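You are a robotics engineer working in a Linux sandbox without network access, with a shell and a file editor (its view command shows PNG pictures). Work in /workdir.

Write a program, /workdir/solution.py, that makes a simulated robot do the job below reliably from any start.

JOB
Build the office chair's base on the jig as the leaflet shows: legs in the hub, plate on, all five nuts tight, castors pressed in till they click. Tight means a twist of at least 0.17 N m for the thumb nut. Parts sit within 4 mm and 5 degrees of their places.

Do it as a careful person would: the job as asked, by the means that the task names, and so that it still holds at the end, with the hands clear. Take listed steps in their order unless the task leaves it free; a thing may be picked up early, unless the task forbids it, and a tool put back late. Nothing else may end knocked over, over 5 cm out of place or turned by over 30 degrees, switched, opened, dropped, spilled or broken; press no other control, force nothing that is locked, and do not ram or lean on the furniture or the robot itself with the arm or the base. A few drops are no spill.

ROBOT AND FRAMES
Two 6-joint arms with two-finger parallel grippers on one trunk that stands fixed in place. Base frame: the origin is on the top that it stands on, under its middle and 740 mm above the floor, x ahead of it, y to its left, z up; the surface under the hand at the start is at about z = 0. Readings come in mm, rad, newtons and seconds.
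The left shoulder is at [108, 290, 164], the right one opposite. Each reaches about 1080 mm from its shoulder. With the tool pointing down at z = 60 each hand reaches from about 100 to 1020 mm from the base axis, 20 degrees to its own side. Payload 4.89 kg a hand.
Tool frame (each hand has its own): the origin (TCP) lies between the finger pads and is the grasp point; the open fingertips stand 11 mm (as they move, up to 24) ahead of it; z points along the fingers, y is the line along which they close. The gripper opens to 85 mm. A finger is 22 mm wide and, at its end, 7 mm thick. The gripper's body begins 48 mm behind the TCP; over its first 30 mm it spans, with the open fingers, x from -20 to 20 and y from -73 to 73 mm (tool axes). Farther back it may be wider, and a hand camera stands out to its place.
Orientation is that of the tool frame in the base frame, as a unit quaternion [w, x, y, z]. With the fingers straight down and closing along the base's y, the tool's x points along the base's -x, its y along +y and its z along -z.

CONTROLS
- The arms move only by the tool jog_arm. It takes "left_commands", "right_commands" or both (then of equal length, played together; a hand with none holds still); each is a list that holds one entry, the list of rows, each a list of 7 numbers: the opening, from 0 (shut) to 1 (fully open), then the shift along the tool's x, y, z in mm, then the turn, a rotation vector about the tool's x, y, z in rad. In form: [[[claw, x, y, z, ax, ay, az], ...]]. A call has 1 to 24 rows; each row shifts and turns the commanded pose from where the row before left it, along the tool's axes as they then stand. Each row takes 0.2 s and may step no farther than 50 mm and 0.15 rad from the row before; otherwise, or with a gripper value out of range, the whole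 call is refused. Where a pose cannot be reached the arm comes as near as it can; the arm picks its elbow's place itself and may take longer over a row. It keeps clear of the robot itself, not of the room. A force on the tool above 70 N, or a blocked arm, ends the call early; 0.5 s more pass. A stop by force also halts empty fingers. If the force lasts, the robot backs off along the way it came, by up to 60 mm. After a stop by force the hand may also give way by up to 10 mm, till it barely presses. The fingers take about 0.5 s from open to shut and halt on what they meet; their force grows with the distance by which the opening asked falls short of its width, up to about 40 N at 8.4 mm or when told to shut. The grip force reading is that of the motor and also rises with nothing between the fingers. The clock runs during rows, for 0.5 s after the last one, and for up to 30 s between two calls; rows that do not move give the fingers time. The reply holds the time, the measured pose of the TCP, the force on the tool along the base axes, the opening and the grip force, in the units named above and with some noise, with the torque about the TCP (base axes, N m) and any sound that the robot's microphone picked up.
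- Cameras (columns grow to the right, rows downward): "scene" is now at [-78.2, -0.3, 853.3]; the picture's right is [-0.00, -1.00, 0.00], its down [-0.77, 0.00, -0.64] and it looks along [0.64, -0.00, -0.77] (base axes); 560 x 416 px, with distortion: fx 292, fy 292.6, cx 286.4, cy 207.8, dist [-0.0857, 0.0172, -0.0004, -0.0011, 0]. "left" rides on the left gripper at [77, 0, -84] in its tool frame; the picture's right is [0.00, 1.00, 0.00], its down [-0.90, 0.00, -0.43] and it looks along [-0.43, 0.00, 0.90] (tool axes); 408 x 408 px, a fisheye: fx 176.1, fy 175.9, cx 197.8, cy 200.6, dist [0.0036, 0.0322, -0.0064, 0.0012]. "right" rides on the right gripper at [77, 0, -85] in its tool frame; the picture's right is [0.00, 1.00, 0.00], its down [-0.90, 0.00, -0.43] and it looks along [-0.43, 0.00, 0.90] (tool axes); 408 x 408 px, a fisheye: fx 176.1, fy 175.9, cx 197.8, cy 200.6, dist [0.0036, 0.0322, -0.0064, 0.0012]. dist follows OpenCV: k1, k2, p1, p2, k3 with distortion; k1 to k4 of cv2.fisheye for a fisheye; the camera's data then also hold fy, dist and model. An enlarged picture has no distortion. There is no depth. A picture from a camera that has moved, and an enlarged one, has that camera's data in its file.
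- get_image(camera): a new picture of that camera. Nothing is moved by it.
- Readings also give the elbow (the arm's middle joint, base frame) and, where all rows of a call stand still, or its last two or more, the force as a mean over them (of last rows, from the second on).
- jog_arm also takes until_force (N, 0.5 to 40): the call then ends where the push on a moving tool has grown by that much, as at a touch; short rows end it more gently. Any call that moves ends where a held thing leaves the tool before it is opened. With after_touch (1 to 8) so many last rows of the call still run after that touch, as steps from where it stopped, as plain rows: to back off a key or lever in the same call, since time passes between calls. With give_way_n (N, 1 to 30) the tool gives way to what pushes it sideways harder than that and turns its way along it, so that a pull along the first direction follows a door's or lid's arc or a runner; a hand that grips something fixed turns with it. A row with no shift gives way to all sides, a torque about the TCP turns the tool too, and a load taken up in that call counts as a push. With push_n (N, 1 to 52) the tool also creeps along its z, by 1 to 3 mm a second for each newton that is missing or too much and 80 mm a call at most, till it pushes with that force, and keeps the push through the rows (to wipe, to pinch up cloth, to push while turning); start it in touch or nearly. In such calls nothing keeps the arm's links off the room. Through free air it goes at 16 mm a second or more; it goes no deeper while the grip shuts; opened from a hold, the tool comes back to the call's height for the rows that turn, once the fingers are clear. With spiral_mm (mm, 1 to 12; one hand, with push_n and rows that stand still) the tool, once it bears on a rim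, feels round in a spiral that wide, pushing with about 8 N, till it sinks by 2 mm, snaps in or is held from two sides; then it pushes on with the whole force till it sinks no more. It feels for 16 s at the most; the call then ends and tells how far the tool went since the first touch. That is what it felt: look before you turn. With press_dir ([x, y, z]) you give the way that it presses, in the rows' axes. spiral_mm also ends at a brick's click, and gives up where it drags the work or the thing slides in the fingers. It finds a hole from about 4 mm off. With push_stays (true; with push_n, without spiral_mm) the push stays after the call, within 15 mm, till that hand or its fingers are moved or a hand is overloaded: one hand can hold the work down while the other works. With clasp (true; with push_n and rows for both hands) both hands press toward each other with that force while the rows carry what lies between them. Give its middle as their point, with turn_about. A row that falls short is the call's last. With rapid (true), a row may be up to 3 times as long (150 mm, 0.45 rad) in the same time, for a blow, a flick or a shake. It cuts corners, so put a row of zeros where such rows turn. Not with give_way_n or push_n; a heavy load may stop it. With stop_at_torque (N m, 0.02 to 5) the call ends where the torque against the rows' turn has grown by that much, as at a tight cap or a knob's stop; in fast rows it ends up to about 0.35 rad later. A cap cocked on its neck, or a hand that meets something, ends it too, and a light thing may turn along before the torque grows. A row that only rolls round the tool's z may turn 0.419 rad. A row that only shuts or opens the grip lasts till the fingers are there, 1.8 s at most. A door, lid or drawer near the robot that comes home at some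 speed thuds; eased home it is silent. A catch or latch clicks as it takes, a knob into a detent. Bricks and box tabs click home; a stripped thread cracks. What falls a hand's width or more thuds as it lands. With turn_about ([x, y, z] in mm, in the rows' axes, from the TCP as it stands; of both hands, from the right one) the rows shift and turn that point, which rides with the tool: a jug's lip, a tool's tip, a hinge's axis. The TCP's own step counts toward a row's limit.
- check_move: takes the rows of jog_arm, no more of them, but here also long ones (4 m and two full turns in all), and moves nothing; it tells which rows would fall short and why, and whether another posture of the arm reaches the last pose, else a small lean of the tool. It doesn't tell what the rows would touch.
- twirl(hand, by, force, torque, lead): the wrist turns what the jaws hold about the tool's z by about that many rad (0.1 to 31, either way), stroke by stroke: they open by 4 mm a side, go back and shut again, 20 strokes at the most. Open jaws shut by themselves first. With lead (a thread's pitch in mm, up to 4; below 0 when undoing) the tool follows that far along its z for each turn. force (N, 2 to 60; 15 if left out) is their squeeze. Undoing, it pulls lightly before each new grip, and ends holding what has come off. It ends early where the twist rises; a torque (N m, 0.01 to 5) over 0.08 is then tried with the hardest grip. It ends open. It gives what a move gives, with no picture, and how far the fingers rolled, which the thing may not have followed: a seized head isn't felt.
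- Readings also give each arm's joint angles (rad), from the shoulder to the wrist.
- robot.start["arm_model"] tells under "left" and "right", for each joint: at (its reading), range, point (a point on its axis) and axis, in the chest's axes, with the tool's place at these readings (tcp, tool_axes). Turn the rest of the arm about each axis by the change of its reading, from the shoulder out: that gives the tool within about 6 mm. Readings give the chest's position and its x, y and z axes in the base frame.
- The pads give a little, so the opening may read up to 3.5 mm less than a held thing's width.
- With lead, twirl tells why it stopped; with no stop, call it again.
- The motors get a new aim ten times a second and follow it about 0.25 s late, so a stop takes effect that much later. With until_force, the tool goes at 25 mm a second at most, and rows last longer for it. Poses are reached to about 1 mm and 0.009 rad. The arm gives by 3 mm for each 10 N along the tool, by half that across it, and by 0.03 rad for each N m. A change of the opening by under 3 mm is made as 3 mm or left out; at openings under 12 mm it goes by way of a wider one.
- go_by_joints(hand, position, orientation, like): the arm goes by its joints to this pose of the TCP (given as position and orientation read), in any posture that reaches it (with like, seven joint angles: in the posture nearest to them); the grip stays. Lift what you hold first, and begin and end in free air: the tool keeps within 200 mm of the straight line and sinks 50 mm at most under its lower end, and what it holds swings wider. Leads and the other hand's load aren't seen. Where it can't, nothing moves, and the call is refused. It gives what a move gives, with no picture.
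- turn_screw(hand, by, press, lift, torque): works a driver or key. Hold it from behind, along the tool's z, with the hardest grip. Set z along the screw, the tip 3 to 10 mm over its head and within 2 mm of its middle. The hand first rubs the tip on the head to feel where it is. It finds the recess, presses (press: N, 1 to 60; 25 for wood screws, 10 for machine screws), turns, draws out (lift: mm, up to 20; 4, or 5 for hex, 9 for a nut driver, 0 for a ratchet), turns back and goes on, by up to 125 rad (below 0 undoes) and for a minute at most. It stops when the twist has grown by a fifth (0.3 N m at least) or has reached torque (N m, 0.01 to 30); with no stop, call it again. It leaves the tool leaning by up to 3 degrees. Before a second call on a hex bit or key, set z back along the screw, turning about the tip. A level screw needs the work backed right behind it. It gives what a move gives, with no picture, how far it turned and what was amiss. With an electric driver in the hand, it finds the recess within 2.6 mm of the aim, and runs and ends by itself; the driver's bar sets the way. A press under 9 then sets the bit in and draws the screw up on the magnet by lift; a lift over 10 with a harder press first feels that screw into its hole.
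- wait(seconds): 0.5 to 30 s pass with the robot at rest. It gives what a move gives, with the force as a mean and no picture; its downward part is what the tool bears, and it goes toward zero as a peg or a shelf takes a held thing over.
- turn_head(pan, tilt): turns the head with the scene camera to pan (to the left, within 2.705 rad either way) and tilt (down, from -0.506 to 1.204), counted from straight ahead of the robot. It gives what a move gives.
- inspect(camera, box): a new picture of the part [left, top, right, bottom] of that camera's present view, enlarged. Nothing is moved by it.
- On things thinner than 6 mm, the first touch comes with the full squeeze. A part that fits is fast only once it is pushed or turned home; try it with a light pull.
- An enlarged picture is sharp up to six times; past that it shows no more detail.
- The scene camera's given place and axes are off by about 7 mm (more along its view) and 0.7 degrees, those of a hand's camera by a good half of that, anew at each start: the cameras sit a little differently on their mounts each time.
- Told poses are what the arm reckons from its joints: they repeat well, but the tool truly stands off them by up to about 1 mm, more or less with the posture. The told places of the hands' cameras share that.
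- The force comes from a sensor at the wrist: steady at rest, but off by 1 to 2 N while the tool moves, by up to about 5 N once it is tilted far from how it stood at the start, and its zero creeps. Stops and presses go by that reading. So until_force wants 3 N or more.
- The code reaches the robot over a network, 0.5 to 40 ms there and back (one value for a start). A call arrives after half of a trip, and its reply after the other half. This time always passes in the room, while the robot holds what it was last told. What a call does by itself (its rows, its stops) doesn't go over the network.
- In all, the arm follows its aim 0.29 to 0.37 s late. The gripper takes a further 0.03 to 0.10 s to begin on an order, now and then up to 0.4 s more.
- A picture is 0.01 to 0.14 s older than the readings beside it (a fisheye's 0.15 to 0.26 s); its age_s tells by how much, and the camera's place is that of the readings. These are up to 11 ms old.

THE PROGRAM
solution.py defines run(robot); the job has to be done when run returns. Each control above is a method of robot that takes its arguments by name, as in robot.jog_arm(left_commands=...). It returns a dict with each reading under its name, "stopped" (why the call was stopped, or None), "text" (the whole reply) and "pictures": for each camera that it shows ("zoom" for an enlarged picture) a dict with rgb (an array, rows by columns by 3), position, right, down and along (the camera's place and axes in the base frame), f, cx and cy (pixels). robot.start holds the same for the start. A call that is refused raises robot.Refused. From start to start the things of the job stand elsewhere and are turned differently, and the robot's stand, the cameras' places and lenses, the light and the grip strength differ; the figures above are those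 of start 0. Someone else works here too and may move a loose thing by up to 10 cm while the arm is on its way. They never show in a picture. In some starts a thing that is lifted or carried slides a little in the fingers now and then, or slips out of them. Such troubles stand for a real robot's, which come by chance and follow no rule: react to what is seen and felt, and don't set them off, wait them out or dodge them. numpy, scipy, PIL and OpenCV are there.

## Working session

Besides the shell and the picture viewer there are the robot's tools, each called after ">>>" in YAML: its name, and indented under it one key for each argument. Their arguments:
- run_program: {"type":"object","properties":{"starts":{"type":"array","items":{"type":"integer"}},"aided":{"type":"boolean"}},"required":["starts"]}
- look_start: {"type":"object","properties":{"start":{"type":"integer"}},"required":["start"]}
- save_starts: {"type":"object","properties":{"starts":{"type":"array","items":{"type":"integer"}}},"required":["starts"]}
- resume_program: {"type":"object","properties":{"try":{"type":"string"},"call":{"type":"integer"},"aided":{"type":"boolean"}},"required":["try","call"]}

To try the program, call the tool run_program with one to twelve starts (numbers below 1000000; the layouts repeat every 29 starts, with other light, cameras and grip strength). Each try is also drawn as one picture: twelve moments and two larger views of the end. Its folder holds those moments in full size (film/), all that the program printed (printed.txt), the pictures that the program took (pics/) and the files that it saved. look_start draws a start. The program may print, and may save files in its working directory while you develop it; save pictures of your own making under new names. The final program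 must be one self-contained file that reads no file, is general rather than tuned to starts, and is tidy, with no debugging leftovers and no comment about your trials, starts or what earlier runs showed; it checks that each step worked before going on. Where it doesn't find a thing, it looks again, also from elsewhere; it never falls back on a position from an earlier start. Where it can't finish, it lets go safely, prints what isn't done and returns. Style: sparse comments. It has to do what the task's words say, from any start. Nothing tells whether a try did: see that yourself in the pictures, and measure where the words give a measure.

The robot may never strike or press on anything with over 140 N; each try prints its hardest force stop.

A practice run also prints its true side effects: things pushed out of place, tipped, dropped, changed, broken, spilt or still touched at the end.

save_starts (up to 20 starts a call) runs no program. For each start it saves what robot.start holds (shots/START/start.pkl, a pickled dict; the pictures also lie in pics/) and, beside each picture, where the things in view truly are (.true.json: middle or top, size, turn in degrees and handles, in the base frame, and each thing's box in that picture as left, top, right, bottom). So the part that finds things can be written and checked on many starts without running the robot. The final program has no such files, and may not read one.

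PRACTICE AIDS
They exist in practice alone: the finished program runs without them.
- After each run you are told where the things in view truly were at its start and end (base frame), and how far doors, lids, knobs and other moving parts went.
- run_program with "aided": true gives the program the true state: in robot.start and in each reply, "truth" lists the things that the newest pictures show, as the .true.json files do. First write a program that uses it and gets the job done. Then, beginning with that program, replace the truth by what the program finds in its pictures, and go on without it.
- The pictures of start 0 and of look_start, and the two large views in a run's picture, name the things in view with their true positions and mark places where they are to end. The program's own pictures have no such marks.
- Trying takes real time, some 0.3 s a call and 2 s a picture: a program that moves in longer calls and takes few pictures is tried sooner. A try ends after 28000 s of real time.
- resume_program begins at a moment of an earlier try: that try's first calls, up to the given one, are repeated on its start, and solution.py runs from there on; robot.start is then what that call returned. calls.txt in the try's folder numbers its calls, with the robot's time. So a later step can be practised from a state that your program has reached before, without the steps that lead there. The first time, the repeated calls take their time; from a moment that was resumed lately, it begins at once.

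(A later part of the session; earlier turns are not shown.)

```bash
cd /workdir/runs/021_start0; wc -l printed.txt; grep -n -E "^==|^[a-z]" printed.txt | cut -c1-160; sed -n 1,75p printed.txt | cut -c1-200
```

```text
851 printed.txt
1:== finding the jig call 0 t=0.0 real 0 missing [5, 1, 5, 5]
28:== leg 1 call 62 t=101.1 real 136 missing [0, 0, 0, 0]
39:== leg 2 call 81 t=154.7 real 187 missing [0, 0, 0, 0]
51:== leg 3 call 101 t=196.9 real 239 missing [0, 0, 0, 0]
63:== leg 4 call 120 t=235.9 real 288 missing [0, 0, 0, 0]
76:== leg 5 call 140 t=275.5 real 337 missing [0, 0, 0, 0]
88:== clamp plate call 159 t=313.5 real 385 missing [0, 0, 0, 0]
93:clamp plate: the fingers did not close well on the clamp plate
110:== thumb nut 1 call 203 t=408.8 real 494 missing [0, 0, 0, 0]
133:thumb nut 1: the thumb nut does not lie in its seat
159:== thumb nut 2 call 262 t=661.5 real 803 missing [0, 0, 0, 0]
185:== thumb nut 3 call 290 t=853.4 real 1024 missing [0, 0, 0, 0]
210:== thumb nut 4 call 320 t=1034.3 real 1228 missing [0, 0, 0, 0]
236:== thumb nut 5 call 350 t=1227.2 real 1448 missing [0, 0, 0, 0]
264:== castor 1 call 382 t=1430.6 real 1688 missing [0, 0, 0, 0]
306:castor 1: the castor does not go into its seat
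333:== castor 2 call 465 t=1634.5 real 1970 missing [0, 0, 0, 0]
360:== castor 3 call 508 t=1739.4 real 2101 missing [0, 0, 0, 0]
378:== castor 4 call 535 t=1811.6 real 2206 missing [0, 0, 0, 0]
406:== castor 5 call 578 t=1913.2 real 2350 missing [0, 0, 0, 0]
493:castor 5: the castor does not go into its seat
536:castor 5: the castor does not go into its seat
575:castor 5: the castor does not go into its seat
614:castor 5: the castor does not go into its seat
635:castor 5: the castor does not go into its seat
652:castor 5: the castor does not go into its seat
669:castor 5: the castor does not go into its seat
670:== tidying up call 797 t=2507.0 real 3335 missing [0, 0, 0, 0]
691:tidying up: the castor does not go into its seat
712:tidying up: the castor does not go into its seat
741:tidying up: the castor does not go into its seat
767:tidying up: the castor does not go into its seat
802:tidying up: the castor does not go into its seat
833:tidying up: the castor does not go into its seat
850:tidying up: the castor does not go into its seat
== finding the jig call 0 t=0.0 real 0 missing [5, 1, 5, 5]
    find_leaflet leaflet [0, 0, 0] [-4.7  2.3 -0.  -0.   0.  -1.3] 0.40 -12 [388.2  58.1  -0.1] ypr [-4.2  0.  -0. ]
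    find_leaflet leaflet [3, 6] [-1.   1.5 -0.   0.1  0.3  0.8] 0.31 -33 [391.5  61.2  -0.6] ypr [-5.1  0.3  0.1]
    calibrate hub [8] [ 1.2 -0.8  0.1 -0.   0.  -0.2] 0.95 112 [661.3  90.7  62.1] ypr [-0.1  0.  -0. ]
    calibrate hub [8, 10, 12, 14, 16, 18, 20] [ 2.1  3.7  0.8 -0.   0.   0.1] 0.93 745 [663.5  94.4  62.8] ypr [-0.  0. -0.]
  look_at #20 [643.5 264.4   0. ] 380
    recognise clamp plate [23] -> [831.7 613.3  -1.5] ypr [58.3  0.2  0.2] 0.87 93 | est-true [-1.3  1.3 -2. ] yaw 4.0 tilt 0 0.4s
    recognise thumb nut [24] -> [463.6 578.   -0.5] ypr [152.3  -0.1  -0.7] 0.81 22 | est-true [-2.4  0.8 -1. ] yaw -141.0 tilt 0 0.3s
    recognise thumb nut [25] -> [443.  340.5  -0.4] ypr [-164.    -0.7    0.3] 0.96 29 | est-true [-2.9 -0.4 -0.9] yaw -142.0 tilt 0 0.3s
    recognise thumb nut [26] -> [499.1 526.4  -0.2] ypr [55.4 -0.5  0.8] 0.92 28 | est-true [-2.8  0.2 -0.7] yaw -102.0 tilt 0 0.4s
    recognise thumb nut [27] -> [630.2 355.    0. ] ypr [126.4   0.8   1.3] 1.00 28 | est-true [-1.7 -0.7 -0.5] yaw -167.0 tilt 0 0.4s
    recognise thumb nut [28] -> [688.1 344.8  -0.1] ypr [108.1   0.4   1.2] 0.94 24 | est-true [-2.7 -1.  -0.6] yaw 41.0 tilt 0 0.4s
    recognise castor [29] -> [581.2 358.7  26.4] ypr [-153.6   -0.1   89.8] 0.86 77 | est-true [-2.2 -1.1  2.5] yaw -153.0 tilt 90 2.8s
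    recognise castor [30] -> [880.5 504.2  23.7] ypr [-61.4   0.1  90. ] 0.76 64 | est-true [-2.6  1.6 -0.3] yaw -68.0 tilt 90 1.6s
    recognise castor [31] -> [661.5 565.   25.2] ypr [-8.4  0.1 90.1] 0.80 79 | est-true [-2.5 -0.7  1.1] yaw -8.0 tilt 90 1.8s
    recognise castor [32] -> [797.  285.   24.9] ypr [126.5  -0.3  90.2] 0.92 96 | est-true [-1.7 -0.6  0.9] yaw 127.0 tilt 90 2.6s
  look_at #32 [463.6 474.4   0. ] 380
    recognise castor [35] -> [331.1 400.2  25.4] ypr [-107.4    0.4   90. ] 0.76 61 | est-true [-1.  -0.3  1.3] yaw -107.0 tilt 90 1.8s
  look_at #35 [763.6 494.4   0. ] 380
    calibrate hub [41] [-1.6 -0.8  1.   0.  -0.  -0.1] 0.94 110 [664.9  96.6  63. ] ypr [-0.1 -0.   0. ]
    calibrate hub [41, 43, 46, 48, 50, 52, 55] [-0.2 -1.9  0.2 -0.  -0.   0.1] 0.95 789 [664.7  94.7  62.2] ypr [ 0. -0. -0.]
  look_at #55 [ 634.8 -305.3    0. ] 380
    recognise leg [58] -> [ 470.8 -456.6   56.1] ypr [90.7 10.9 -0. ] 0.88 113 | est-true [-0.9 -0.3  0.9] yaw 90.0 tilt 10 2.1s
    recognise leg [59] -> [ 790.4 -457.3   52.8] ypr [90.   9.6 -0.1] 0.92 125 | est-true [ 0.4 -0.1  1. ] yaw 90.0 tilt 10 2.2s
    recognise leg [60] -> [ 550.  -456.8   56.4] ypr [90.2 10.7 -0.4] 0.91 123 | est-true [-0.5 -0.3  1.7] yaw 90.0 tilt 10 2.2s
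    recognise leg [61] -> [ 710.5 -458.    47. ] ypr [ 89.4   8.4 -12.5] 0.81 83 | est-true [ 4.  -0.1 -1.4] yaw 90.0 tilt 10 2.2s
    recognise leg [62] -> [ 630.4 -457.2   56. ] ypr [90.1 10.2 -1.2] 0.89 103 | est-true [ 0.3 -0.4  2.5] yaw 90.0 tilt 10 2.1s
== leg 1 call 62 t=101.1 real 136 missing [0, 0, 0, 0]
    study leg [65, 67] [ 1.   0.1  0.5  0.4 -1.1 -0.6] 0.88 203 | est-true [ 0.1 -0.1  1.4] yaw 90.0 tilt 10
    recognise leg [65, 67] -> [ 470.4 -457.2   53.7] ypr [90.1  9.8  0.3] 0.87 198 | est-true [ 0.1 -0.1  1.4] yaw 90.0 tilt 10 4.7s
  take #67 right leg at [ 470.1 -306.1   18.4] cost 1.7 w 47.3 g [109.9   0.    0.8] ypr [180.  10. 180.] to seat [664.7  94.7  62. ] ypr [72.  0.  0.]
    glance leg [69] [ 0.2  0.1  0.1  0.  -0.  -0.1] 0.94 115 | est-true [ 0.3 -0.   1.5] yaw 90.0 tilt 10
   -> width 47.2
  insert #72 
    measure_hold leg [76] [ 0.2  0.2  0.   0.   0.1 -0.2] 0.79 61 | est-true [-0.3 -0.6  2.4] yaw 72.0 tilt 0
    hover hub [76] [ 0.1 -0.2  0.1 -0.   0.   0.1] 0.95 66 
   -> depth [ 0.2  0.2 -0.3  0.3 -0.2 -0.1]
    glance leg [81] [ 0.2 -0.1 -0.4  0.1 -0.  -0.1] 0.94 108 | est-true [-0.3 -0.1  1.5] yaw 72.0 tilt 0
== leg 2 call 81 t=154.7 real 187 missing [0, 0, 0, 0]
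    study leg [85, 87] [-0.5  0.   0.4  0.1  0.1  0. ] 0.91 208 | est-true [-0.1 -0.1  1.4] yaw 90.0 tilt 10
    recognise leg [85, 87] -> [ 790.  -457.2   53.4] ypr [90.   9.7  0. ] 0.91 208 | est-true [-0.1 -0.1  1.4] yaw 90.0 tilt 10 4.6s
  take #87 right leg at [ 789.9 -306.1   18.4] cost 0.1 w 47.3 g [112.   0.   1.] ypr [180.   0. 180.] to seat [664.7  94.7  62. ] ypr [144.   0.   0.]
    glance leg [89] [ 0.4  0.2  0.1  0.   0.  -0. ] 0.94 117 | est-true [0.3 0.1 1.6] yaw 90.0 tilt 10
   -> width 47.2
  insert #92 
    measure_hold leg [96] [-0.3  0.3  0.7  0.1  0.2 -0.1] 0.88 54 | est-true [-0.2  0.9  1.2] yaw 144.0 tilt 0
    hover hub [96] [ 0.3  0.3  0.1 -0.  -0.   0.1] 0.93 83 
    #98 t=193.8 jog_arm {'until_force': 5} p=[574.9, 160.7, 62.1] F=[-0.7, 0.1, -1.3] w=47.2 g=39.8 ['stopped in row 19 (right hand): TOUCH']
   -> depth [-0.2 -0.5 -0.2 -0.1 -0.1 -0.1]
    glance leg [101] [ 0.1  0.3 -0.1  0.  -0.  -0. ] 0.94 114 | est-true [-0.5  0.   1.8] yaw 144.0 tilt 0
== leg 3 call 101 t=196.9 real 239 missing [0, 0, 0, 0]
    study leg [105, 107] [ 0.5  0.1 -0.4  1.1 -1.1 -0.1] 0.87 196 | est-true [-0.  -0.2  1.4] yaw 90.0 tilt 10
    recognise leg [105, 107] -> [ 550.3 -457.3   53.2] ypr [90.1  9.6  0.7] 0.88 197 | est-true [-0.  -0.2  1.3] yaw 90.0 tilt 10 4.1s
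  take #107 right leg at [ 550.  -306.2   18.3] cost 3.1 w 47.3 g [109.9   0.    0.8] ypr [180.  10. 180.] to seat [664.7  94.7  62. ] ypr [0. 0. 0.]
    glance leg [109] [ 0.1  0.   0.  -0.1  0.1  0. ] 0.94 115 | est-true [ 0.1 -0.1  1.4] yaw 90.0 tilt 10
   -> width 47.2
  insert #112 
    measure_hold leg [115] [ 0.7 -0.6  0.1 -0.5  0.1 -0.2] 0.84 70 | est-true [-0.5 -0.1  1.9] yaw 0.0 tilt 0
    hover hub [115] [-0.2 -0.1  0.1  0.   0.  -0.2] 0.97 70 
    #117 t=232.8 jog_arm {'until_force': 5} p=[774.3, 95.0, 63.3] F=[-1.2, 0.1, -0.2] w=47.2 g=39.2 ['stopped in row 19 (right hand): TOUCH']
   -> depth [ 0.5  0.3  0.5  0.1 -0.  -0.2]
    glance leg [120] [-0.6 -0.2  0.6  0.  -0.  -0.1] 0.97 114 | est-true [-1.1 -0.4  2.4] yaw 0.0 tilt 0
== leg 4 call 120 t=235.9 real 288 missing [0, 0, 0, 0]
    study leg [123, 125] [ 0.   0.2 -1.2  0.3 -0.6 -0.1] 0.91 216 | est-true [ 0.4 -0.2  1.3] yaw 90.0 tilt 10
    recognise leg [123, 125] -> [ 630.3 -457.4   53.2] ypr [90.1  9.6  0.1] 0.90 213 | est-true [ 0.1 -0.2  1.3] yaw 90.0 tilt 10 3.9s
  take #125 right leg at [ 630.4 -306.2   18.3] cost 2.1 w 47.3 g [112.   0.   1.] ypr [  0.   0. 180.] to seat [664.7  94.7  62. ] ypr [-144.    0.    0.]
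    glance leg [127] [-0.7  0.3 -0.1  0.  -0.1 -0.1] 0.98 125 | est-true [-0.3  0.1  1.3] yaw 90.0 tilt 10
   -> width 47.2
  insert #130 
    measure_hold leg [133] [-0.9 -0.7 -1.3  0.6  2.5  0.1] 0.78 28 | est-true [-0.6 -0.1  0.5] yaw -144.0 tilt 1
    measure_hold leg [135] [-0.1 -0.4  0.1  0.5 -0.2  0.1] 0.72 24 | est-true [-0.3 -0.7  1.1] yaw -144.0 tilt 2
    hover hub [135] [-0.1 -0.   0.1  0.  -0.   0. ] 0.69 23 
    #137 t=272.3 jog_arm {'until_force': 5} p=[576.2, 30.0, 63.9] F=[-0.3, -0.4, -0.9] w=47.2 g=39.6 ['stopped in row 19 (right hand): TOUCH']
   -> depth [-0.5 -0.1  2.1 -0.2  0.3  0.2]
    glance leg [140] [ 1.3  0.4  0.1 -0.1  0.2 -0.1] 0.93 106 | est-true [ 0.7 -0.9  2. ] yaw -144.0 tilt 0
```

View /workdir/runs/021_start0/film.png

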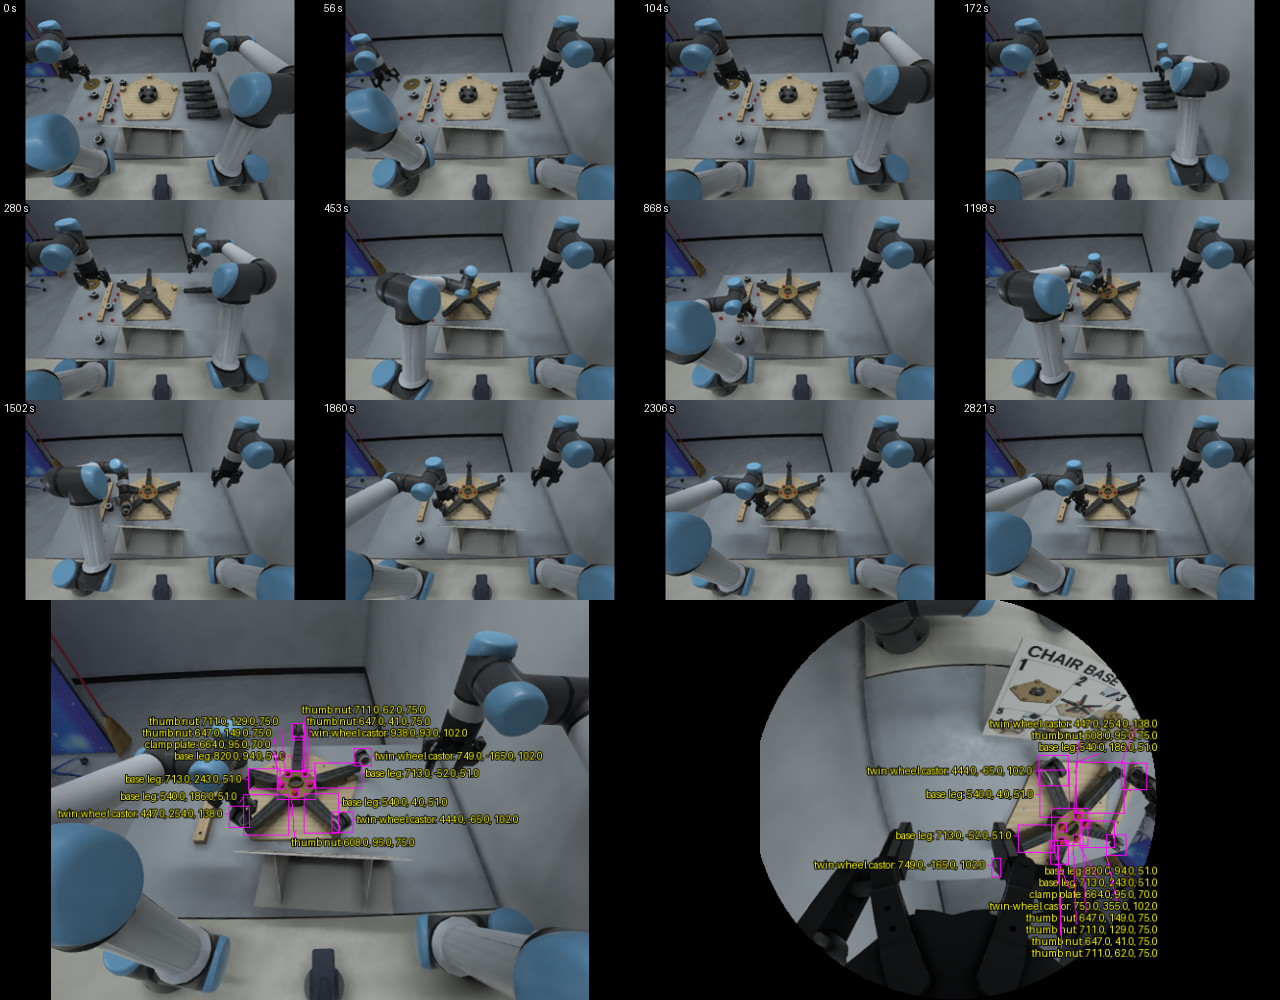

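```bash
cd /workdir/runs/021_start0; sed -n 88,185p printed.txt | cut -c1-215
```

```text
== clamp plate call 159 t=313.5 real 385 missing [0, 0, 0, 0]
    study plate [164, 166] [ 0.  -2.   2.2 -0.1  0.1  0.1] 0.96 221 | est-true [-1.2 -0.7  0.2] yaw 4.0 tilt 0
    recognise clamp plate [164, 166] -> [831.7 611.3   0.8] ypr [58.4  0.3  0.1] 0.96 224 | est-true [-1.2 -0.7  0.2] yaw 4.0 tilt 0 1.0s
  take #166 left clamp plate at [831.8 611.3   9.2] cost 0.8 w 55 g [ 0.  -0.  24.8] ypr [126.   0. 180.] to seat [664.7  94.7  62. ] ypr [0. 0. 0.]
    glance plate [168] [ 0.4  0.2  0.3 -0.2 -0.3 -0.1] 0.94 100 | est-true [-0.8 -0.5  0.5] yaw 4.0 tilt 0
clamp plate: the fingers did not close well on the clamp plate
  look_at #172 [831.5 611.6   0. ] 300
    study plate [178, 180] [ 1.4 -0.5 -1.8  1.1  0.3  0.4] 0.10 -156 | est-true [-57.  -10.    0.3] yaw 3.0 tilt 0
    recognise clamp plate [178, 180] -> [862.2 583.7   1.9] ypr [ 9.7 -3.4  0.9] 0.17 -110 | est-true [-29.3 -37.5   1.4] yaw 3.0 tilt 0 0.9s
  look_at #180 [574.5 574.7   0. ] 280
    recognise clamp plate [184] -> [889.4 620.1   1.2] ypr [58.2 -0.7 -0.8] 0.75 34 | est-true [-1.8 -0.9  0.7] yaw 3.0 tilt 0 0.4s
    study plate [187, 189] [ 1.5 -0.3  0.   0.9  0.7 -0.8] 0.93 211 | est-true [-0.3 -1.2  0.7] yaw 3.0 tilt 0
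    recognise clamp plate [187, 189] -> [890.7 619.8   1.2] ypr [57.4  0.1  0.1] 0.94 213 | est-true [-0.3 -1.1  0.7] yaw 3.0 tilt 0 0.9s
  take #189 left clamp plate at [890.7 619.9   9.7] cost 1.2 w 55 g [ 1.1  3.4 26.6] ypr [-108.  -12. -180.] to seat [664.7  94.7  62. ] ypr [0. 0. 0.]
    glance plate [191] [-0.4  0.2  0.1  0.1 -0.1  0. ] 0.97 106 | est-true [-0.7 -0.9  0.8] yaw 3.0 tilt 0
   -> width 56.1
  insert #194 
    measure_hold plate [198] [-0.9 -1.  -0.2  0.   0.4  0. ] 0.97 98 | est-true [-1.1 -0.3  1.3] yaw -54.0 tilt 0
    hover hub [198] [0. 0. 0. 0. 0. 0.] 0.00 -inf 
    #200 t=405.7 jog_arm {'until_force': 5} p=[666.1, 99.5, 90.3] F=[-0.4, 0.3, -1.9] w=56.1 g=39.4 ['stopped in row 8 (left hand): TOUCH']
   -> depth [-0.7  0.4  1.5 -0.   0.4 -0.2]
    glance plate [203] [-0.9  0.2  0.9  0.3 -0.  -0.2] 0.96 100 | est-true [-1.3 -1.   0.4] yaw -54.0 tilt 0
== thumb nut 1 call 203 t=408.8 real 494 missing [0, 0, 0, 0]
    study nut [207, 209] [ 1.2 -1.1  0.1  0.1  2.1  0.7] 0.81 37 | est-true [-1.6 -0.9 -0.6] yaw -102.0 tilt 0
    recognise thumb nut [207, 209] -> [500.  525.1  -0.1] ypr [-78.3  -0.   -2. ] 0.83 39 | est-true [-1.7 -0.8 -0.6] yaw -102.0 tilt 0 0.7s
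  take #209 left thumb nut at [500.3 525.2  10.4] cost 0.1 w 24 g [ 0.  -0.  31.7] ypr [-67.5   0.  180. ] to seat [711.  128.4  70.3] ypr [96.  0.  0.]
    glance nut [211] [ 0.3  0.3  0.2  0.   0.1 -0.4] 0.87 22 | est-true [-1.3 -0.5 -0.4] yaw -102.0 tilt 0
   -> width 24.4
  insert #214 
    measure_hold nut [217] [-0.6 -0.4  3.7 24.8 10.2 -0.1] 0.67 -92 | est-true [0.7 0.4 4. ] yaw 73.0 tilt 2
    measure_hold nut [217] [-3.3 -1.9 -2.8  7.1  2.5 -0.7] 0.94 8 | est-true [1.  0.6 5.3] yaw 73.0 tilt 2
    measure_hold nut [217] [ 0.5  0.2  3.1  9.8  3.9 -0.5] 0.86 -4 | est-true [0.7 0.4 4.6] yaw 73.0 tilt 2
    measure_hold nut [217] [ 4.1  2.1  8.1  6.1  2.5 -0.4] 0.86 -17 | est-true [0.4 0.2 4.2] yaw 73.0 tilt 2
    measure_hold nut [217] [6.7 3.7 9.5 1.1 0.4 0.2] 0.76 -25 | est-true [-2.5 -1.3 -2.2] yaw 73.0 tilt 2
    measure_hold nut [219] [ 0.2  0.5  0.9 -0.3  0.   0.5] 0.86 13 | est-true [-1.5 -0.9  6.2] yaw 77.0 tilt 30
    hover plate [219] [-1.3  0.2  0.1  0.  -0.  -0. ] 0.99 23 | est-true [-1.6 -1.  -0.4] yaw -54.0 tilt 0
    #221 t=441.7 jog_arm {'until_force': 3} p=[702.9, 124.9, 103.0] F=[1.4, -0.2, 1.8] w=24.4 g=40.1 ['stopped in row 3 (left hand): TOUCH']
    #222 t=452.9 jog_arm {'push_n': 11, 'spiral_mm': 4} p=[694.0, 117.7, 97.5] F=[0.6, -1.2, 2.1] w=24.4 g=39.6 ['the left tool went since the first touch: [-8.6, -7.1, -5.6]', 'stopped in row 6 (left hand): it sank
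    measure_hold nut [223] [ 0.1 -0.2  1.4  0.7  0.1 -1.3] 0.97 17 | est-true [-0.5 -0.1  7.8] yaw 76.0 tilt 26
    measure_hold nut [226] [-0.4 -0.1 -0.8  0.1  0.7  1. ] 0.94 17 | est-true [-1.  -0.7  6.1] yaw 77.0 tilt 27
    hover plate [226] [-1.3 -0.1  0.1  0.  -0.  -0. ] 0.91 20 | est-true [-1.7 -1.3 -0.4] yaw -54.0 tilt 0
    #228 t=458.2 jog_arm {'until_force': 3} p=[702.7, 123.9, 102.6] F=[1.5, -0.9, 1.8] w=24.4 g=39.8 ['stopped in row 3 (left hand): TOUCH']
    #229 t=475.5 jog_arm {'push_n': 11, 'spiral_mm': 4} p=[684.4, 122.4, 96.4] F=[0.9, -6.2, 8.3] w=24.4 g=39.8 ['the left tool went since the first touch: [-18.3, -1.7, -6.1]']
   -> depth [ 0.1 19.3  3.3 -0.4  0.3 -0.3]
    glance nut [232] [ -1.6   0.4  -0.6   0.4  -1.8 -13.1] 0.15 -16 | est-true [12.4 -0.2  4.2] yaw 71.0 tilt 0
thumb nut 1: the thumb nut does not lie in its seat
  look_at #232 [660.2 112.2   0. ] 300
    study nut [237, 239] [0.  1.  3.6 4.2 3.  2.6] 0.16 -32 | est-true [14.   0.4  8.4] yaw 71.0 tilt 0
    recognise thumb nut [237, 239] -> [696.  127.8  64.3] ypr [-176.4   -1.2    2.4] 0.84 38 | est-true [-0.8 -0.8 -1.2] yaw 71.0 tilt 0 1.1s
  take #239 left thumb nut at [696.2 128.2  74.8] cost 0.9 w 24 g [-0.  -0.  31.7] ypr [-157.5    0.  -180. ] to seat [711.  128.4  70.3] ypr [36.  0.  0.]
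    glance nut [241] [-0.6 -0.2  0.4 -0.2 -0.2  0.4] 0.87 21 | est-true [-1.4 -1.  -0.8] yaw 71.0 tilt 0
   -> width 24.4
  insert #244 
    measure_hold nut [248] [-1.2 -0.9 -1.3  0.6  0.7  0.2] 0.87 17 | est-true [-0.7 -0.2 -1.5] yaw -77.0 tilt 3
    hover plate [248] [-1.7  0.2  0.   0.  -0.  -0. ] 0.88 23 | est-true [-1.  -0.1 -0.5] yaw -54.0 tilt 0
    #250 t=511.6 jog_arm {'until_force': 3} p=[710.4, 128.1, 104.0] F=[1.2, -5.4, 1.5] w=23.5 g=39.8 ['stopped in row 9 (left hand): TOUCH']
   -> depth [-2.  -0.1  0.7  0.   0.1  0.1]
    glance nut [253] [ -1.6  -0.7   0.5   1.7   0.8 -10.4] 0.87 16 | est-true [-1.6 -1.3  0.3] yaw -89.0 tilt 0
  tighten #253 
    glance nut [255] [-1.1 -0.3 -0.4  1.1  0.4 -2.2] 0.63 3 | est-true [-1.1 -0.9 -0.6] yaw -89.0 tilt 0
    #257 t=584.6 twirl {'hand': 'left', 'by': 31.0, 'lead': 1.0, 'torque': 0.26} p=[711.2, 127.5, 97.5] F=[0.2, 0.0, 0.1] w=35.3 g=0.1 ['fingers rolled: 19.548', 'strokes: 7']
    #258 t=654.1 twirl {'hand': 'left', 'by': 29.460845396000774, 'lead': 1.0, 'torque': 0.26} p=[710.8, 127.9, 95.2] F=[0.4, 0.5, -0.1] w=34.4 g=0.1 ['fingers rolled: 14.731', 'strokes: 7', 'stopped: the twist at t
    tighten nut [262] [-0.  -0.2 -3.4  0.1 -0.   1.7] 0.48 -2 | est-true [-1.2 -1.1  1. ] yaw 93.0 tilt 0
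    tighten nut [262] [-0.1 -0.  -3.3 -0.1 -0.  -2.6] 0.48 -1 | est-true [-1.2 -0.9  1. ] yaw 93.0 tilt 0
    tighten nut [262] [-0.1 -0.3 -4.3 -0.   0.1  1.7] 0.60 2 | est-true [-1.3 -1.2  0.1] yaw 93.0 tilt 0
    tighten nut [262] [-0.1 -0.3 -2.2  0.  -0.3 -8.5] 0.90 19 | est-true [-1.3 -1.2 -0.4] yaw 93.0 tilt 0
    tighten nut [262] [ 0.  -0.1 -1.6  0.1 -0.1  0.3] 0.51 2 | est-true [-1.2 -0.9  0.3] yaw 93.0 tilt 0
    tighten nut [262] [-0.1 -0.3 -2.3 -0.1  0.1  6. ] 0.88 19 | est-true [-1.3 -1.2 -0.4] yaw 93.0 tilt 0
    tighten nut [262] [-0.1 -0.3  0.2 -0.  -0.6 -8. ] 0.88 19 | est-true [-1.3 -1.1 -0.5] yaw 93.0 tilt 0
    tighten nut [262] [-0.2 -0.1 -1.1 -0.   0.2  5.9] 0.58 5 | est-true [-1.4 -1.  -1.8] yaw 93.0 tilt 0
    tighten nut [262] [-0.  -0.3  0.1 -0.2  0.   6.2] 0.90 21 | est-true [-1.3 -1.1 -0.5] yaw 93.0 tilt 0
== thumb nut 2 call 262 t=661.5 real 803 missing [0, 0, 0, 0]
    study nut [265, 267] [ 0.4 -0.   0.2  1.8 -1.7 -1.4] 0.61 16 | est-true [-1.3 -0.8 -0.3] yaw -167.0 tilt 0
    recognise thumb nut [265, 267] -> [631.1 354.7  -0.1] ypr [-55.3  -1.   -1.6] 0.70 25 | est-true [-0.8 -1.  -0.6] yaw -167.0 tilt 0 0.7s
  take #267 left thumb nut at [631.2 355.   10.4] cost 0.1 w 24 g [ 0.  -0.  31.7] ypr [112.5   0.  180. ] to seat [607.4  94.7  70.3] ypr [-90.   0.   0.]
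    glance nut [270] [ 0.3  0.3 -0.2  0.   0.3  0.4] 0.81 18 | est-true [-0.5 -0.7 -0.8] yaw -167.0 tilt 0
   -> width 24.4
  insert #273 
    measure_hold nut [275] [-1.  -0.5 -1.1 -1.4 -0.7  0.8] 0.90 18 | est-true [-2.1 -1.4 -0.1] yaw 159.0 tilt 1
    hover plate [275] [-1.8  0.1  0.   0.   0.   0.2] 0.44 -2 | est-true [-1.2 -0.2 -0.5] yaw -54.0 tilt 0
    #277 t=694.0 jog_arm {'until_force': 3} p=[606.3, 93.9, 103.2] F=[0.4, -0.6, 0.8] w=24.4 g=39.9 ['stopped in row 10 (left hand): TOUCH']
   -> depth [ 0.9 -1.4  0.   0.2  0.2  0.2]
    glance nut [280] [-0.4 -0.4  1.  -1.2 -0.8 -0.8] 0.95 24 | est-true [-1.  -0.7  0.8] yaw 157.0 tilt 0
  tighten #280 
    glance nut [282] [-0.4 -0.4  0.3 -0.1 -0.2 -0.4] 0.90 23 | est-true [-1.1 -0.6  0.1] yaw 157.0 tilt 0
    #284 t=761.5 twirl {'hand': 'left', 'by': 31.0, 'lead': 1.0, 'torque': 0.26} p=[607.9, 94.5, 99.1] F=[0.3, 0.2, 0.4] w=35.9 g=0.1 ['fingers rolled: 15.882', 'strokes: 6']
    #285 t=823.0 twirl {'hand': 'left', 'by': 31.0, 'lead': 1.0, 'torque': 0.26} p=[607.6, 94.2, 96.9] F=[0.2, 0.5, -0.1] w=35.9 g=0.1 ['fingers rolled: 15.708', 'strokes: 6']
    #286 t=847.8 twirl {'hand': 'left', 'by': 17.418845396000773, 'lead': 1.0, 'torque': 0.26} p=[607.5, 94.3, 96.8] F=[0.4, 0.6, 0.4] w=36.3 g=0.1 ['fingers rolled: 2.234', 'strokes: 3', 'stopped: the twist at the 
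    tighten nut [290] [ 0.2  0.  -1.5 -0.1 -0.   0.2] 0.31 -8 | est-true [-0.8 -0.6  4.6] yaw -43.0 tilt 0
    tighten nut [290] [ 0.3  0.1 -4.4  0.  -0.1  3.2] 0.67 5 | est-true [-0.8 -0.6  1.7] yaw -43.0 tilt 0
    tighten nut [290] [ 0.2  0.2 -4.9 -0.3 -0.  -5.4] 0.92 16 | est-true [-0.8 -0.5  1.2] yaw -43.0 tilt 0
    tighten nut [290] [ 0.2  0.2 -2.1 -0.1  0.1 -0.8] 0.46 -2 | est-true [-0.8 -0.5  1.4] yaw -43.0 tilt 0
    tighten nut [290] [ 0.2  0.2 -2.5 -0.5 -0.1  9.4] 0.93 19 | est-true [-0.8 -0.5  1.1] yaw -43.0 tilt 0
    tighten nut [290] [ 0.2  0.2 -2.5 -0.5 -0.  -5.3] 0.93 20 | est-true [-0.8 -0.5  1.1] yaw -43.0 tilt 0
    tighten nut [290] [ 0.1  0.2 -0.9  0.1  0.2 -1.5] 0.56 5 | est-true [-1.  -0.5  0.2] yaw -43.0 tilt 0
    tighten nut [290] [ 0.2  0.2 -0.1 -0.5 -0.1  9.3] 0.93 21 | est-true [-0.9 -0.5  1. ] yaw -43.0 tilt 0
    tighten nut [290] [ 0.2  0.2 -0.1 -0.6 -0.  -5.2] 0.93 22 | est-true [-0.9 -0.5  1. ] yaw -43.0 tilt 0
== thumb nut 3 call 290 t=853.4 real 1024 missing [0, 0, 0, 0]
```

```bash
cd /workdir/runs/021_start0; sed -n 264,500p printed.txt | grep -v -E "recognise|hover leg|TOUCH" | sed -e 's/stopped in row . (left hand): //; s/the left tool went since the first touch//; s/it sank and bears again, or is held from two sides/SANK/' | cut -c1-200 | head -150
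```

```text
== castor 1 call 382 t=1430.6 real 1688 missing [0, 0, 0, 0]
    study castor [385, 388] [ 0.8 -0.2  0.5 -0.1 -0.1  0.2] 0.88 157 | est-true [-1.7 -0.9  1.5] yaw -8.0 tilt 90
  take #388 left castor at [679.3 543.1  25.5] cost 14.5 w 57 g [20.  7. 33.] ypr [ -90.  -60. -180.] to seat [459.9 243.4  82.7] ypr [-81.   0.   0.]
    glance castor [390] [ 0.1 -0.2 -0.2  0.  -0.1 -0.2] 0.96 107 | est-true [-1.5 -1.1  1.3] yaw -8.0 tilt 90
   -> width 57.1
  insert #393 
    measure_hold castor [397] [-1.2  0.   1.7  0.1  0.4 -0. ] 0.71 43 | est-true [-1.2 -0.6  2. ] yaw -81.0 tilt 0
    #400 t=1487.5 jog_arm {'push_n': 11, 'spiral_mm': 4} p=[470.5, 221.9, 117.0] F=[1.3, 5.7, 8.6] w=57.1 g=39.0 [': [-1.3, -2.0, -0.4]']
    measure_hold castor [401] [ 0.4  0.1 -0.2  3.9  0.4  0.8] 0.55 16 | est-true [-0.4 -0.2  1.7] yaw -79.0 tilt 1
    measure_hold castor [401] [-0.4  0.1  0.3  0.1  1.   0.7] 0.56 18 | est-true [-0.4 -0.   1.7] yaw -79.0 tilt 1
    measure_hold castor [401] [ 3.   0.4 -2.1  6.5  0.2  0.9] 0.43 -8 | est-true [-12.3  -2.5  -7.3] yaw -79.0 tilt 1
    measure_hold castor [401] [-1.3 -0.2 -0.5 -2.6  0.3 -0.1] 0.48 3 | est-true [-9.4 -1.7 -4.9] yaw -79.0 tilt 1
    measure_hold castor [401] [1.8 0.1 7.8 0.1 0.3 0.7] 0.54 -1 | est-true [-0.5 -0.3  1. ] yaw -79.0 tilt 1
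    measure_hold castor [404] [-0.   0.1 -0.3  0.1  1.   0.3] 0.54 16 | est-true [-0.6  0.4  1.8] yaw -82.0 tilt 4
    measure_hold castor [404] [-0.   0.1 -0.3  0.1  1.   0.3] 0.54 16 | est-true [-0.6  0.4  1.8] yaw -82.0 tilt 4
    measure_hold castor [404] [ 1.9 -0.3  0.9  2.9 -0.8 -0.1] 0.41 -10 | est-true [-12.4  -2.3  -6.1] yaw -82.0 tilt 4
    measure_hold castor [404] [ 2.6  0.3  7.1  0.1 -0.1  0.4] 0.52 -3 | est-true [-0.8 -0.   1.2] yaw -82.0 tilt 4
    measure_hold castor [404] [-0.8 -0.3 -1.6 -0.1  1.1  1.2] 0.36 -18 | est-true [3.4 0.8 5.2] yaw -82.0 tilt 4
    #407 t=1502.1 jog_arm {'push_n': 11, 'spiral_mm': 4} p=[472.2, 225.2, 117.3] F=[0.6, 2.0, 2.8] w=57.1 g=39.3 [': [0.0, 0.3, -9.2]', 'SANK']
    measure_hold castor [408] [-0.2  0.2  0.3  0.4  0.8  0.1] 0.55 17 | est-true [-1.2  0.8  2.2] yaw -82.0 tilt 0
    measure_hold castor [408] [-0.2  0.2  0.3  0.4  0.8  0.1] 0.55 17 | est-true [-1.2  0.8  2.2] yaw -82.0 tilt 0
    measure_hold castor [408] [-0.6 -0.2  2.5 -2.6 -0.4 -0.9] 0.47 2 | est-true [-11.   -1.   -5.2] yaw -82.0 tilt 0
    measure_hold castor [408] [ 3.1  0.5 -2.1  6.6  0.1  0.1] 0.39 -16 | est-true [-13.4  -1.1  -6.3] yaw -82.0 tilt 0
    measure_hold castor [408] [2.2 0.5 7.7 0.6 0.9 0.1] 0.52 -4 | est-true [-1.3  0.8  1.5] yaw -82.0 tilt 0
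    measure_hold castor [411] [ 0.3  0.3 -0.2  0.6  0.2 -0.7] 0.61 28 | est-true [-0.3  0.2  1.4] yaw -82.0 tilt 4
    measure_hold castor [411] [ 1.6  0.8  3.5  0.5  0.3 -0.6] 0.59 19 | est-true [-0.4  0.3  1.2] yaw -82.0 tilt 4
    measure_hold castor [411] [-1.  -0.1 -4.   0.6 -0.  -0.6] 0.60 22 | est-true [-0.2  0.2  1.6] yaw -82.0 tilt 4
    measure_hold castor [411] [ 2.3  0.4  0.6  3.8  0.  -0.1] 0.45 -2 | est-true [-12.1  -2.   -6.6] yaw -82.0 tilt 4
    measure_hold castor [411] [-0.2  0.4 -1.8  1.2  1.2 -0.2] 0.51 9 | est-true [-9.9 -1.2 -4.6] yaw -82.0 tilt 4
    #414 t=1518.1 jog_arm {'push_n': 11, 'spiral_mm': 4} p=[472.2, 226.0, 124.8] F=[0.2, 3.1, -0.6] w=57.1 g=39.5 [': [0.1, 1.8, -13.0]', 'SANK']
    measure_hold castor [415] [ 0.3  0.2  0.3  0.8  0.7 -0.1] 0.59 24 | est-true [-0.9  1.5  2. ] yaw -82.0 tilt 3
    measure_hold castor [415] [ 0.3  0.2  0.3  0.8  0.7 -0.1] 0.59 24 | est-true [-0.9  1.5  2. ] yaw -82.0 tilt 3
    measure_hold castor [415] [ 2.4  0.1 -3.1  5.7  0.1  0.4] 0.41 -11 | est-true [-14.6  -1.   -6.7] yaw -82.0 tilt 3
    measure_hold castor [415] [2.8 0.8 7.3 0.7 0.8 0.4] 0.53 -2 | est-true [-1.3  1.5  1.1] yaw -82.0 tilt 3
    measure_hold castor [415] [-0.5 -0.1 -0.5 -2.1 -0.  -0.5] 0.52 11 | est-true [-10.1  -0.2  -4. ] yaw -82.0 tilt 3
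castor 1: the castor does not go into its seat
  set_down #416 
    measure_hold castor [419] [-0.7  0.4  1.3 -3.1 -1.4 -0.5] 0.85 63 | est-true [-1.9 -1.5  1.2] yaw -5.0 tilt 87
  look_at #422 [472.  225.8   0. ] 300
  make_room #425 cost 15.6
  slide_leaflet #425 
  take #425 left leaflet at [297.7  69.3 131.5] 
   -> width 2.7
    find_leaflet leaflet [437, 440] [ 5.7  2.1  0.1  0.1 -0.2 -1.8] 0.80 42 [390.7 -16.1   0.5] ypr [-4.8 -0.2  0.1]
    study castor [443, 445] [ 0.3 -0.1 -0.  -0.  -3.4 -0.2] 0.79 126 | est-true [-1.6 -1.4  1.5] yaw -4.0 tilt 90
  take #445 left castor at [518.4 582.7  25.5] cost 3.8 w 57 g [20.  7. 33.] ypr [  90.   60. -180.] to seat [917.8  94.8  82.7] ypr [0. 0. 0.]
    glance castor [448] [0.3 0.5 0.1 0.  0.2 0.1] 0.93 81 | est-true [-1.3 -0.9  1.5] yaw -4.0 tilt 90
   -> width 57.5
  insert #451 
    measure_hold castor [455] [-0.9 -0.3 -0.   0.2  0.7  1.7] 0.82 52 | est-true [-1.5 -0.1  1.6] yaw 1.0 tilt 0
    #458 t=1623.9 jog_arm {'push_n': 11, 'spiral_mm': 4} p=[938.1, 100.7, 118.9] F=[-1.5, -0.5, 4.0] w=57.5 g=39.5 [': [0.3, 1.3, -19.9]', 'SANK']
   -> depth [-1.2 -1.3  3.5 -0.   1.  -0.2]
  press_home #458 
    #459 t=1625.8 jog_arm {'push_n': 18} p=[938.5, 100.8, 118.3] F=[-3.0, -0.9, 17.6] w=57.5 g=39.9 []
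    #460 t=1627.6 jog_arm {'push_n': 22} p=[938.6, 101.0, 118.0] F=[-3.3, -0.9, 20.8] w=57.5 g=39.1 []
    #461 t=1629.5 jog_arm {'push_n': 26} p=[938.4, 101.0, 117.1] F=[-5.6, -0.5, 25.1] w=57.1 g=39.6 ['heard: snap']
    #462 t=1631.4 jog_arm {'push_n': 2} p=[938.2, 100.8, 117.4] F=[-3.4, 0.1, -0.4] w=57.1 g=39.5 []
    glance castor [465] [-1.1 -1.4  1.8  0.5  0.5 -0.8] 0.95 76 | est-true [-1.3  0.5  1.5] yaw -1.0 tilt 0
== castor 2 call 465 t=1634.5 real 1970 missing [0, 0, 0, 0]
    study castor [470, 472] [ 0.6  0.1  1.2  0.   0.4 -0. ] 0.85 140 | est-true [-1.  -0.4  2.2] yaw 127.0 tilt 90
  take #472 left castor at [800.9 312.6  26.2] cost 9.8 w 57 g [20.  7. 33.] ypr [  90.   60. -180.] to seat [459.9 -54.1  82.7] ypr [-9.  0.  0.]
    glance castor [474] [ 0.1 -0.5  0.  -0.  -0.2 -0. ] 0.95 85 | est-true [-1.  -1.   2.3] yaw 127.0 tilt 90
   -> width 57.1
  insert #477 
    measure_hold castor [480] [-0.7 -0.7  1.5 -0.3  0.   0.9] 0.82 55 | est-true [-0.8  1.   0.8] yaw -10.0 tilt 1
   -> depth [-0.4  1.3  2.9 -0.   0.4 -0.3]
    study castor [488, 491] [ 0.9 -0.1  1.6 -0.6 -2.4 -1.9] 0.76 100 | est-true [-0.4 -0.4  0.3] yaw -11.0 tilt 0
  take #491 right castor at [482.5 -57.6 103.4] cost 0.1 w 48.0 g [12.   0.  42.9] ypr [180.   0. 180.] to seat [ 743.  -146.    82.7] ypr [-72.   0.   0.]
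    glance castor [493] [ 0.1  0.2  0.   0.1 -0.   0. ] 0.62 25 | est-true [ 1.6 -0.5  0.4] yaw -11.0 tilt 0
   -> width 48.1
  insert #496 
    measure_hold castor [498] [-1.3  1.   0.2  0.   8.1  0.1] 0.73 28 | est-true [-0.5 -0.6 -0.1] yaw -72.0 tilt 10
    measure_hold castor [500] [-0.1  1.   0.4 -0.   2.   0. ] 0.74 44 | est-true [-0.3  0.1  1.1] yaw -72.0 tilt 2
   -> depth [-1.1  0.   2.6 -0.  -0.  -0.2]
  press_home #502 
    #503 t=1732.5 jog_arm {'push_n': 18} p=[746.7, -154.4, 125.6] F=[-3.4, -1.5, 15.7] w=48.1 g=39.8 []
    #504 t=1734.4 jog_arm {'push_n': 22} p=[746.4, -154.5, 124.6] F=[-3.4, -0.6, 21.9] w=48.1 g=39.8 ['heard: snap']
    #505 t=1736.3 jog_arm {'push_n': 2} p=[746.1, -154.9, 124.9] F=[0.2, -0.6, 0.0] w=48.1 g=39.0 []
    glance castor [508] [-0.7  0.8  2.1  0.2  0.3 -0.1] 0.65 29 | est-true [-0.5  0.8  1.8] yaw -72.0 tilt 0
== castor 3 call 508 t=1739.4 real 2101 missing [0, 0, 0, 0]
    study castor [513, 515] [ 0.2 -0.9  1.9 -1.2  0.6  0.2] 0.69 90 | est-true [-2.4  0.6  1.6] yaw -68.0 tilt 90
  take #515 left castor at [874.9 475.1  25.9] cost 6.7 w 53.5 g [25.1  6.2 38.6] ypr [ 129.3   23.9 -116.3] to seat [742.8 335.5  82.7] ypr [72.  0.  0.]
    glance castor [519] [-0.5  0.  -0.1 -0.  -0.1  0.1] 0.81 60 | est-true [-1.6 -0.9  1.9] yaw -68.0 tilt 90
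   -> width 53.1
  insert #522 
    measure_hold castor [525] [-1.9 -1.1  1.2  2.1  3.1  4.3] 0.82 37 | est-true [-1.9  0.7  0.8] yaw 72.0 tilt 1
    #528 t=1800.6 jog_arm {'push_n': 11, 'spiral_mm': 4} p=[746.2, 365.2, 122.1] F=[-1.6, -2.7, 4.7] w=53.1 g=40.2 [': [0.6, 4.4, -4.3]', 'SANK']
   -> depth [1.2 1.1 3.4 1.2 3.4 1.4]
  press_home #528 
    #529 t=1802.4 jog_arm {'push_n': 18} p=[746.1, 364.8, 121.6] F=[-2.7, -2.9, 16.6] w=53.1 g=39.4 []
    #530 t=1804.3 jog_arm {'push_n': 22} p=[746.5, 365.3, 120.7] F=[-3.8, -3.1, 21.2] w=53.1 g=39.7 []
    #531 t=1806.2 jog_arm {'push_n': 26} p=[746.2, 364.3, 120.4] F=[-4.2, -6.5, 24.2] w=53.1 g=39.6 ['heard: snap']
    #532 t=1808.0 jog_arm {'push_n': 2} p=[746.5, 363.7, 121.3] F=[-1.1, -4.0, -0.7] w=53.1 g=39.3 []
    glance castor [535] [-0.7  1.4  1.1  3.4 -0.7 -2.6] 0.78 41 | est-true [-1.7  0.9  0.8] yaw 68.0 tilt 0
== castor 4 call 535 t=1811.6 real 2206 missing [0, 0, 0, 0]
    study castor [539, 541] [ 0.8  0.2 -0.9  0.2  0.1 -0.4] 0.90 163 | est-true [-1.4 -0.9  1.5] yaw -153.0 tilt 90
  take #541 left castor at [555.6 367.1  25.5] cost 10.8 w 57 g [20.  7. 33.] ypr [  90.   60. -180.] to seat [459.9 243.4  82.7] ypr [9. 0. 0.]
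    glance castor [543] [ 0.5  0.1  0.  -0.  -0.1  0.1] 0.91 77 | est-true [-0.9 -0.8  1.6] yaw -153.0 tilt 90
   -> width 57.1
  insert #546 
    measure_hold castor [549] [-0.8 -0.3 -0.1  0.3  0.3  1.5] 0.84 56 | est-true [-0.7  1.1  1.2] yaw 9.0 tilt 0
   -> depth [-0.6 -1.   3.1 -0.4  0.1 -0.1]
    study castor [557, 559] [-0.3 -2.1  2.5 -0.3 -0.2 -1.3] 0.82 128 | est-true [-0.6 -0.5  1.2] yaw 8.0 tilt 0
  take #559 left castor at [479.3 244.4 104.2] cost 0.0 w 48.0 g [12.   0.  42.9] ypr [180.   0. 180.] to seat [459.9 -54.1  82.7] ypr [-144.    0.    0.]
    glance castor [562] [-0.4 -0.  -0.1  0.2 -0.1 -0.2] 0.77 47 | est-true [-1.1 -0.6  1.1] yaw 8.0 tilt 0
   -> width 48.1
  insert #565 
    measure_hold castor [568] [-1.4 -0.5  0.5  0.2 -0.7 -0. ] 0.79 47 | est-true [-1.1  0.2  0.8] yaw -144.0 tilt 0
   -> depth [ 0.6 -1.3  2.7  0.1 -0.1 -0.2]
  press_home #570 
    #571 t=1902.6 jog_arm {'push_n': 18} p=[450.8, -60.4, 127.5] F=[-1.9, 2.2, 17.1] w=48.1 g=39.7 []
    #572 t=1904.4 jog_arm {'push_n': 22} p=[451.2, -60.5, 127.3] F=[-3.2, 3.1, 21.8] w=48.1 g=39.8 []
    #573 t=1906.3 jog_arm {'push_n': 26} p=[451.0, -60.4, 126.9] F=[-2.2, 0.8, 25.0] w=48.1 g=39.2 []
    #574 t=1908.2 jog_arm {'push_n': 30} p=[451.5, -60.2, 126.2] F=[-2.0, 4.1, 28.1] w=48.1 g=39.0 ['heard: snap']
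    #575 t=1910.1 jog_arm {'push_n': 2} p=[450.8, -60.1, 126.5] F=[2.1, 0.4, 1.8] w=48.1 g=39.8 []
    glance castor [578] [-0.1  0.8  2.9  0.2  0.3 -0.2] 0.87 59 | est-true [-0.3 -0.1  2.6] yaw -144.0 tilt 0
== castor 5 call 578 t=1913.2 real 2350 missing [0, 0, 0, 0]
  make_room #578 cost 16.8
    study castor [582, 584] [ 0.3  0.4  0.2 -0.1 -0.2  0.4] 0.88 159 | est-true [-0.7  0.2  1.5] yaw -107.0 tilt 90
  take #584 left castor at [307.4 387.2  25.5] cost 16.8 w 57 g [20.   7.8 26.9] ypr [ 90. -75.  -0.] to table [497.8 602.   24. ] ypr [ 0.  0. 90.]
    glance castor [586] [-0.2 -0.4  0.   0.1  0.1 -0.1] 0.84 64 | est-true [-0.8 -0.2  1.6] yaw -107.0 tilt 90
   -> width 57.1
  set_down #589 
    measure_hold castor [591] [-0.8  0.3  0.7 -0.2 -0.3  0.1] 0.73 41 | est-true [-0.3 -1.3  2.8] yaw 0.0 tilt 90
    study castor [597, 599] [-0.4  0.7 -1.3  0.3  0.7 -0.2] 0.88 160 | est-true [-0.7 -0.5  1.2] yaw 0.0 tilt 90
  take #599 left castor at [517.3 583.5  25.2] cost 9.5 w 57 g [20.   5.7 34.7] ypr [ 90.  45. 180.] to seat [459.9 243.4  82.7] ypr [-171.    0.    0.]
    glance castor [602] [-0.2  0.2  0.1  0.  -0.  -0.1] 0.90 77 | est-true [-0.9 -0.3  1.3] yaw 0.0 tilt 90
   -> width 57.1
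  insert #605 
    measure_hold castor [609] [-0.5  0.4  0.1 -0.8 -0.3 -0.1] 0.94 69 | est-true [-0.2 -1.   1. ] yaw -171.0 tilt 0
   -> depth [ 0.1  1.9  3.2 -0.3 -0.   0.2]
    study castor [616, 618] [-0.4 -1.6  3.4  0.2  0.2  0.3] 0.75 101 | est-true [-1.3 -0.3  2.1] yaw -171.0 tilt 0
  take #618 left castor at [439.6 238.6 105.1] cost 0.0 w 48.0 g [12.   0.  42.9] ypr [  0.   0. 180.] to seat [459.9 243.4  82.7] ypr [144.   0.   0.]
    glance castor [620] [-0.1 -0.1 -0.1 -0.1  0.1 -0. ] 0.60 20 | est-true [-1.5 -0.4  2. ] yaw -171.0 tilt 0
   -> width 48.1
  insert #623 
    measure_hold castor [625] [-0.1 -0.8  0.8 -0.2 -1.6 -0.1] 0.64 19 | est-true [-0.9 -0.7  2.7] yaw 144.0 tilt 0
    measure_hold castor [625] [-0.1 -0.8  0.8 -0.2 -1.6 -0.1] 0.64 19 | est-true [-0.9 -0.7  2.7] yaw 144.0 tilt 0
    measure_hold castor [625] [-2.4  0.8  1.5 -0.1 -8.4 -0.3] 0.65 11 | est-true [-0.5 -1.1  2.5] yaw 144.0 tilt 0
    measure_hold castor [625] [ 0.  -0.7  1.6 -0.2 -0.6  0.4] 0.77 35 | est-true [-3.5  1.3  1.9] yaw 144.0 tilt 0
    measure_hold castor [625] [ 0.5 -0.9 -0.7 -0.4  5.   0.3] 0.71 25 | est-true [ 2.8 -3.1  3. ] yaw 144.0 tilt 0
    measure_hold castor [627] [ 0.5 -0.3  0.8  0.1  1.9 -0. ] 0.63 21 | est-true [-3.   0.7  2.3] yaw 144.0 tilt 8
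    measure_hold castor [627] [ 0.9 -0.3 -0.2 -0.3  1.   0. ] 0.67 27 | est-true [ 0.5 -1.5  2.8] yaw 144.0 tilt 8
    measure_hold castor [627] [ 2.5 -1.8 -0.9  0.2  4.9 -0. ] 0.71 29 | est-true [-0.9 -0.9  2.3] yaw 144.0 tilt 8
    measure_hold castor [627] [-3.1  2.5  2.1 -0.2 -2.5  0.1] 0.66 21 | est-true [ 0.7 -1.8  2.6] yaw 144.0 tilt 8
    measure_hold castor [627] [ 0.5 -0.7  1.5  0.8  4.9 -0.1] 0.54 6 | est-true [-1.2 -0.9 -0.5] yaw 144.0 tilt 8
    measure_hold castor [629] [-0.4 -0.1 -0.4 -0.1  2.9 -0. ] 0.70 28 | est-true [-1.1 -1.   1.7] yaw 144.0 tilt 5
    measure_hold castor [629] [ 1.2 -1.4 -0.8 -0.  -0.  -0. ] 0.67 25 | est-true [-2.  -0.4  2.9] yaw 144.0 tilt 5
    measure_hold castor [629] [-0.4 -0.1 -0.4 -0.1  2.9 -0. ] 0.70 28 | est-true [-1.1 -1.   1.7] yaw 144.0 tilt 5
    measure_hold castor [629] [-1.4  0.8  1.  -0.4  0.   0. ] 0.70 28 | est-true [ 0.5 -1.9  2. ] yaw 144.0 tilt 5
```

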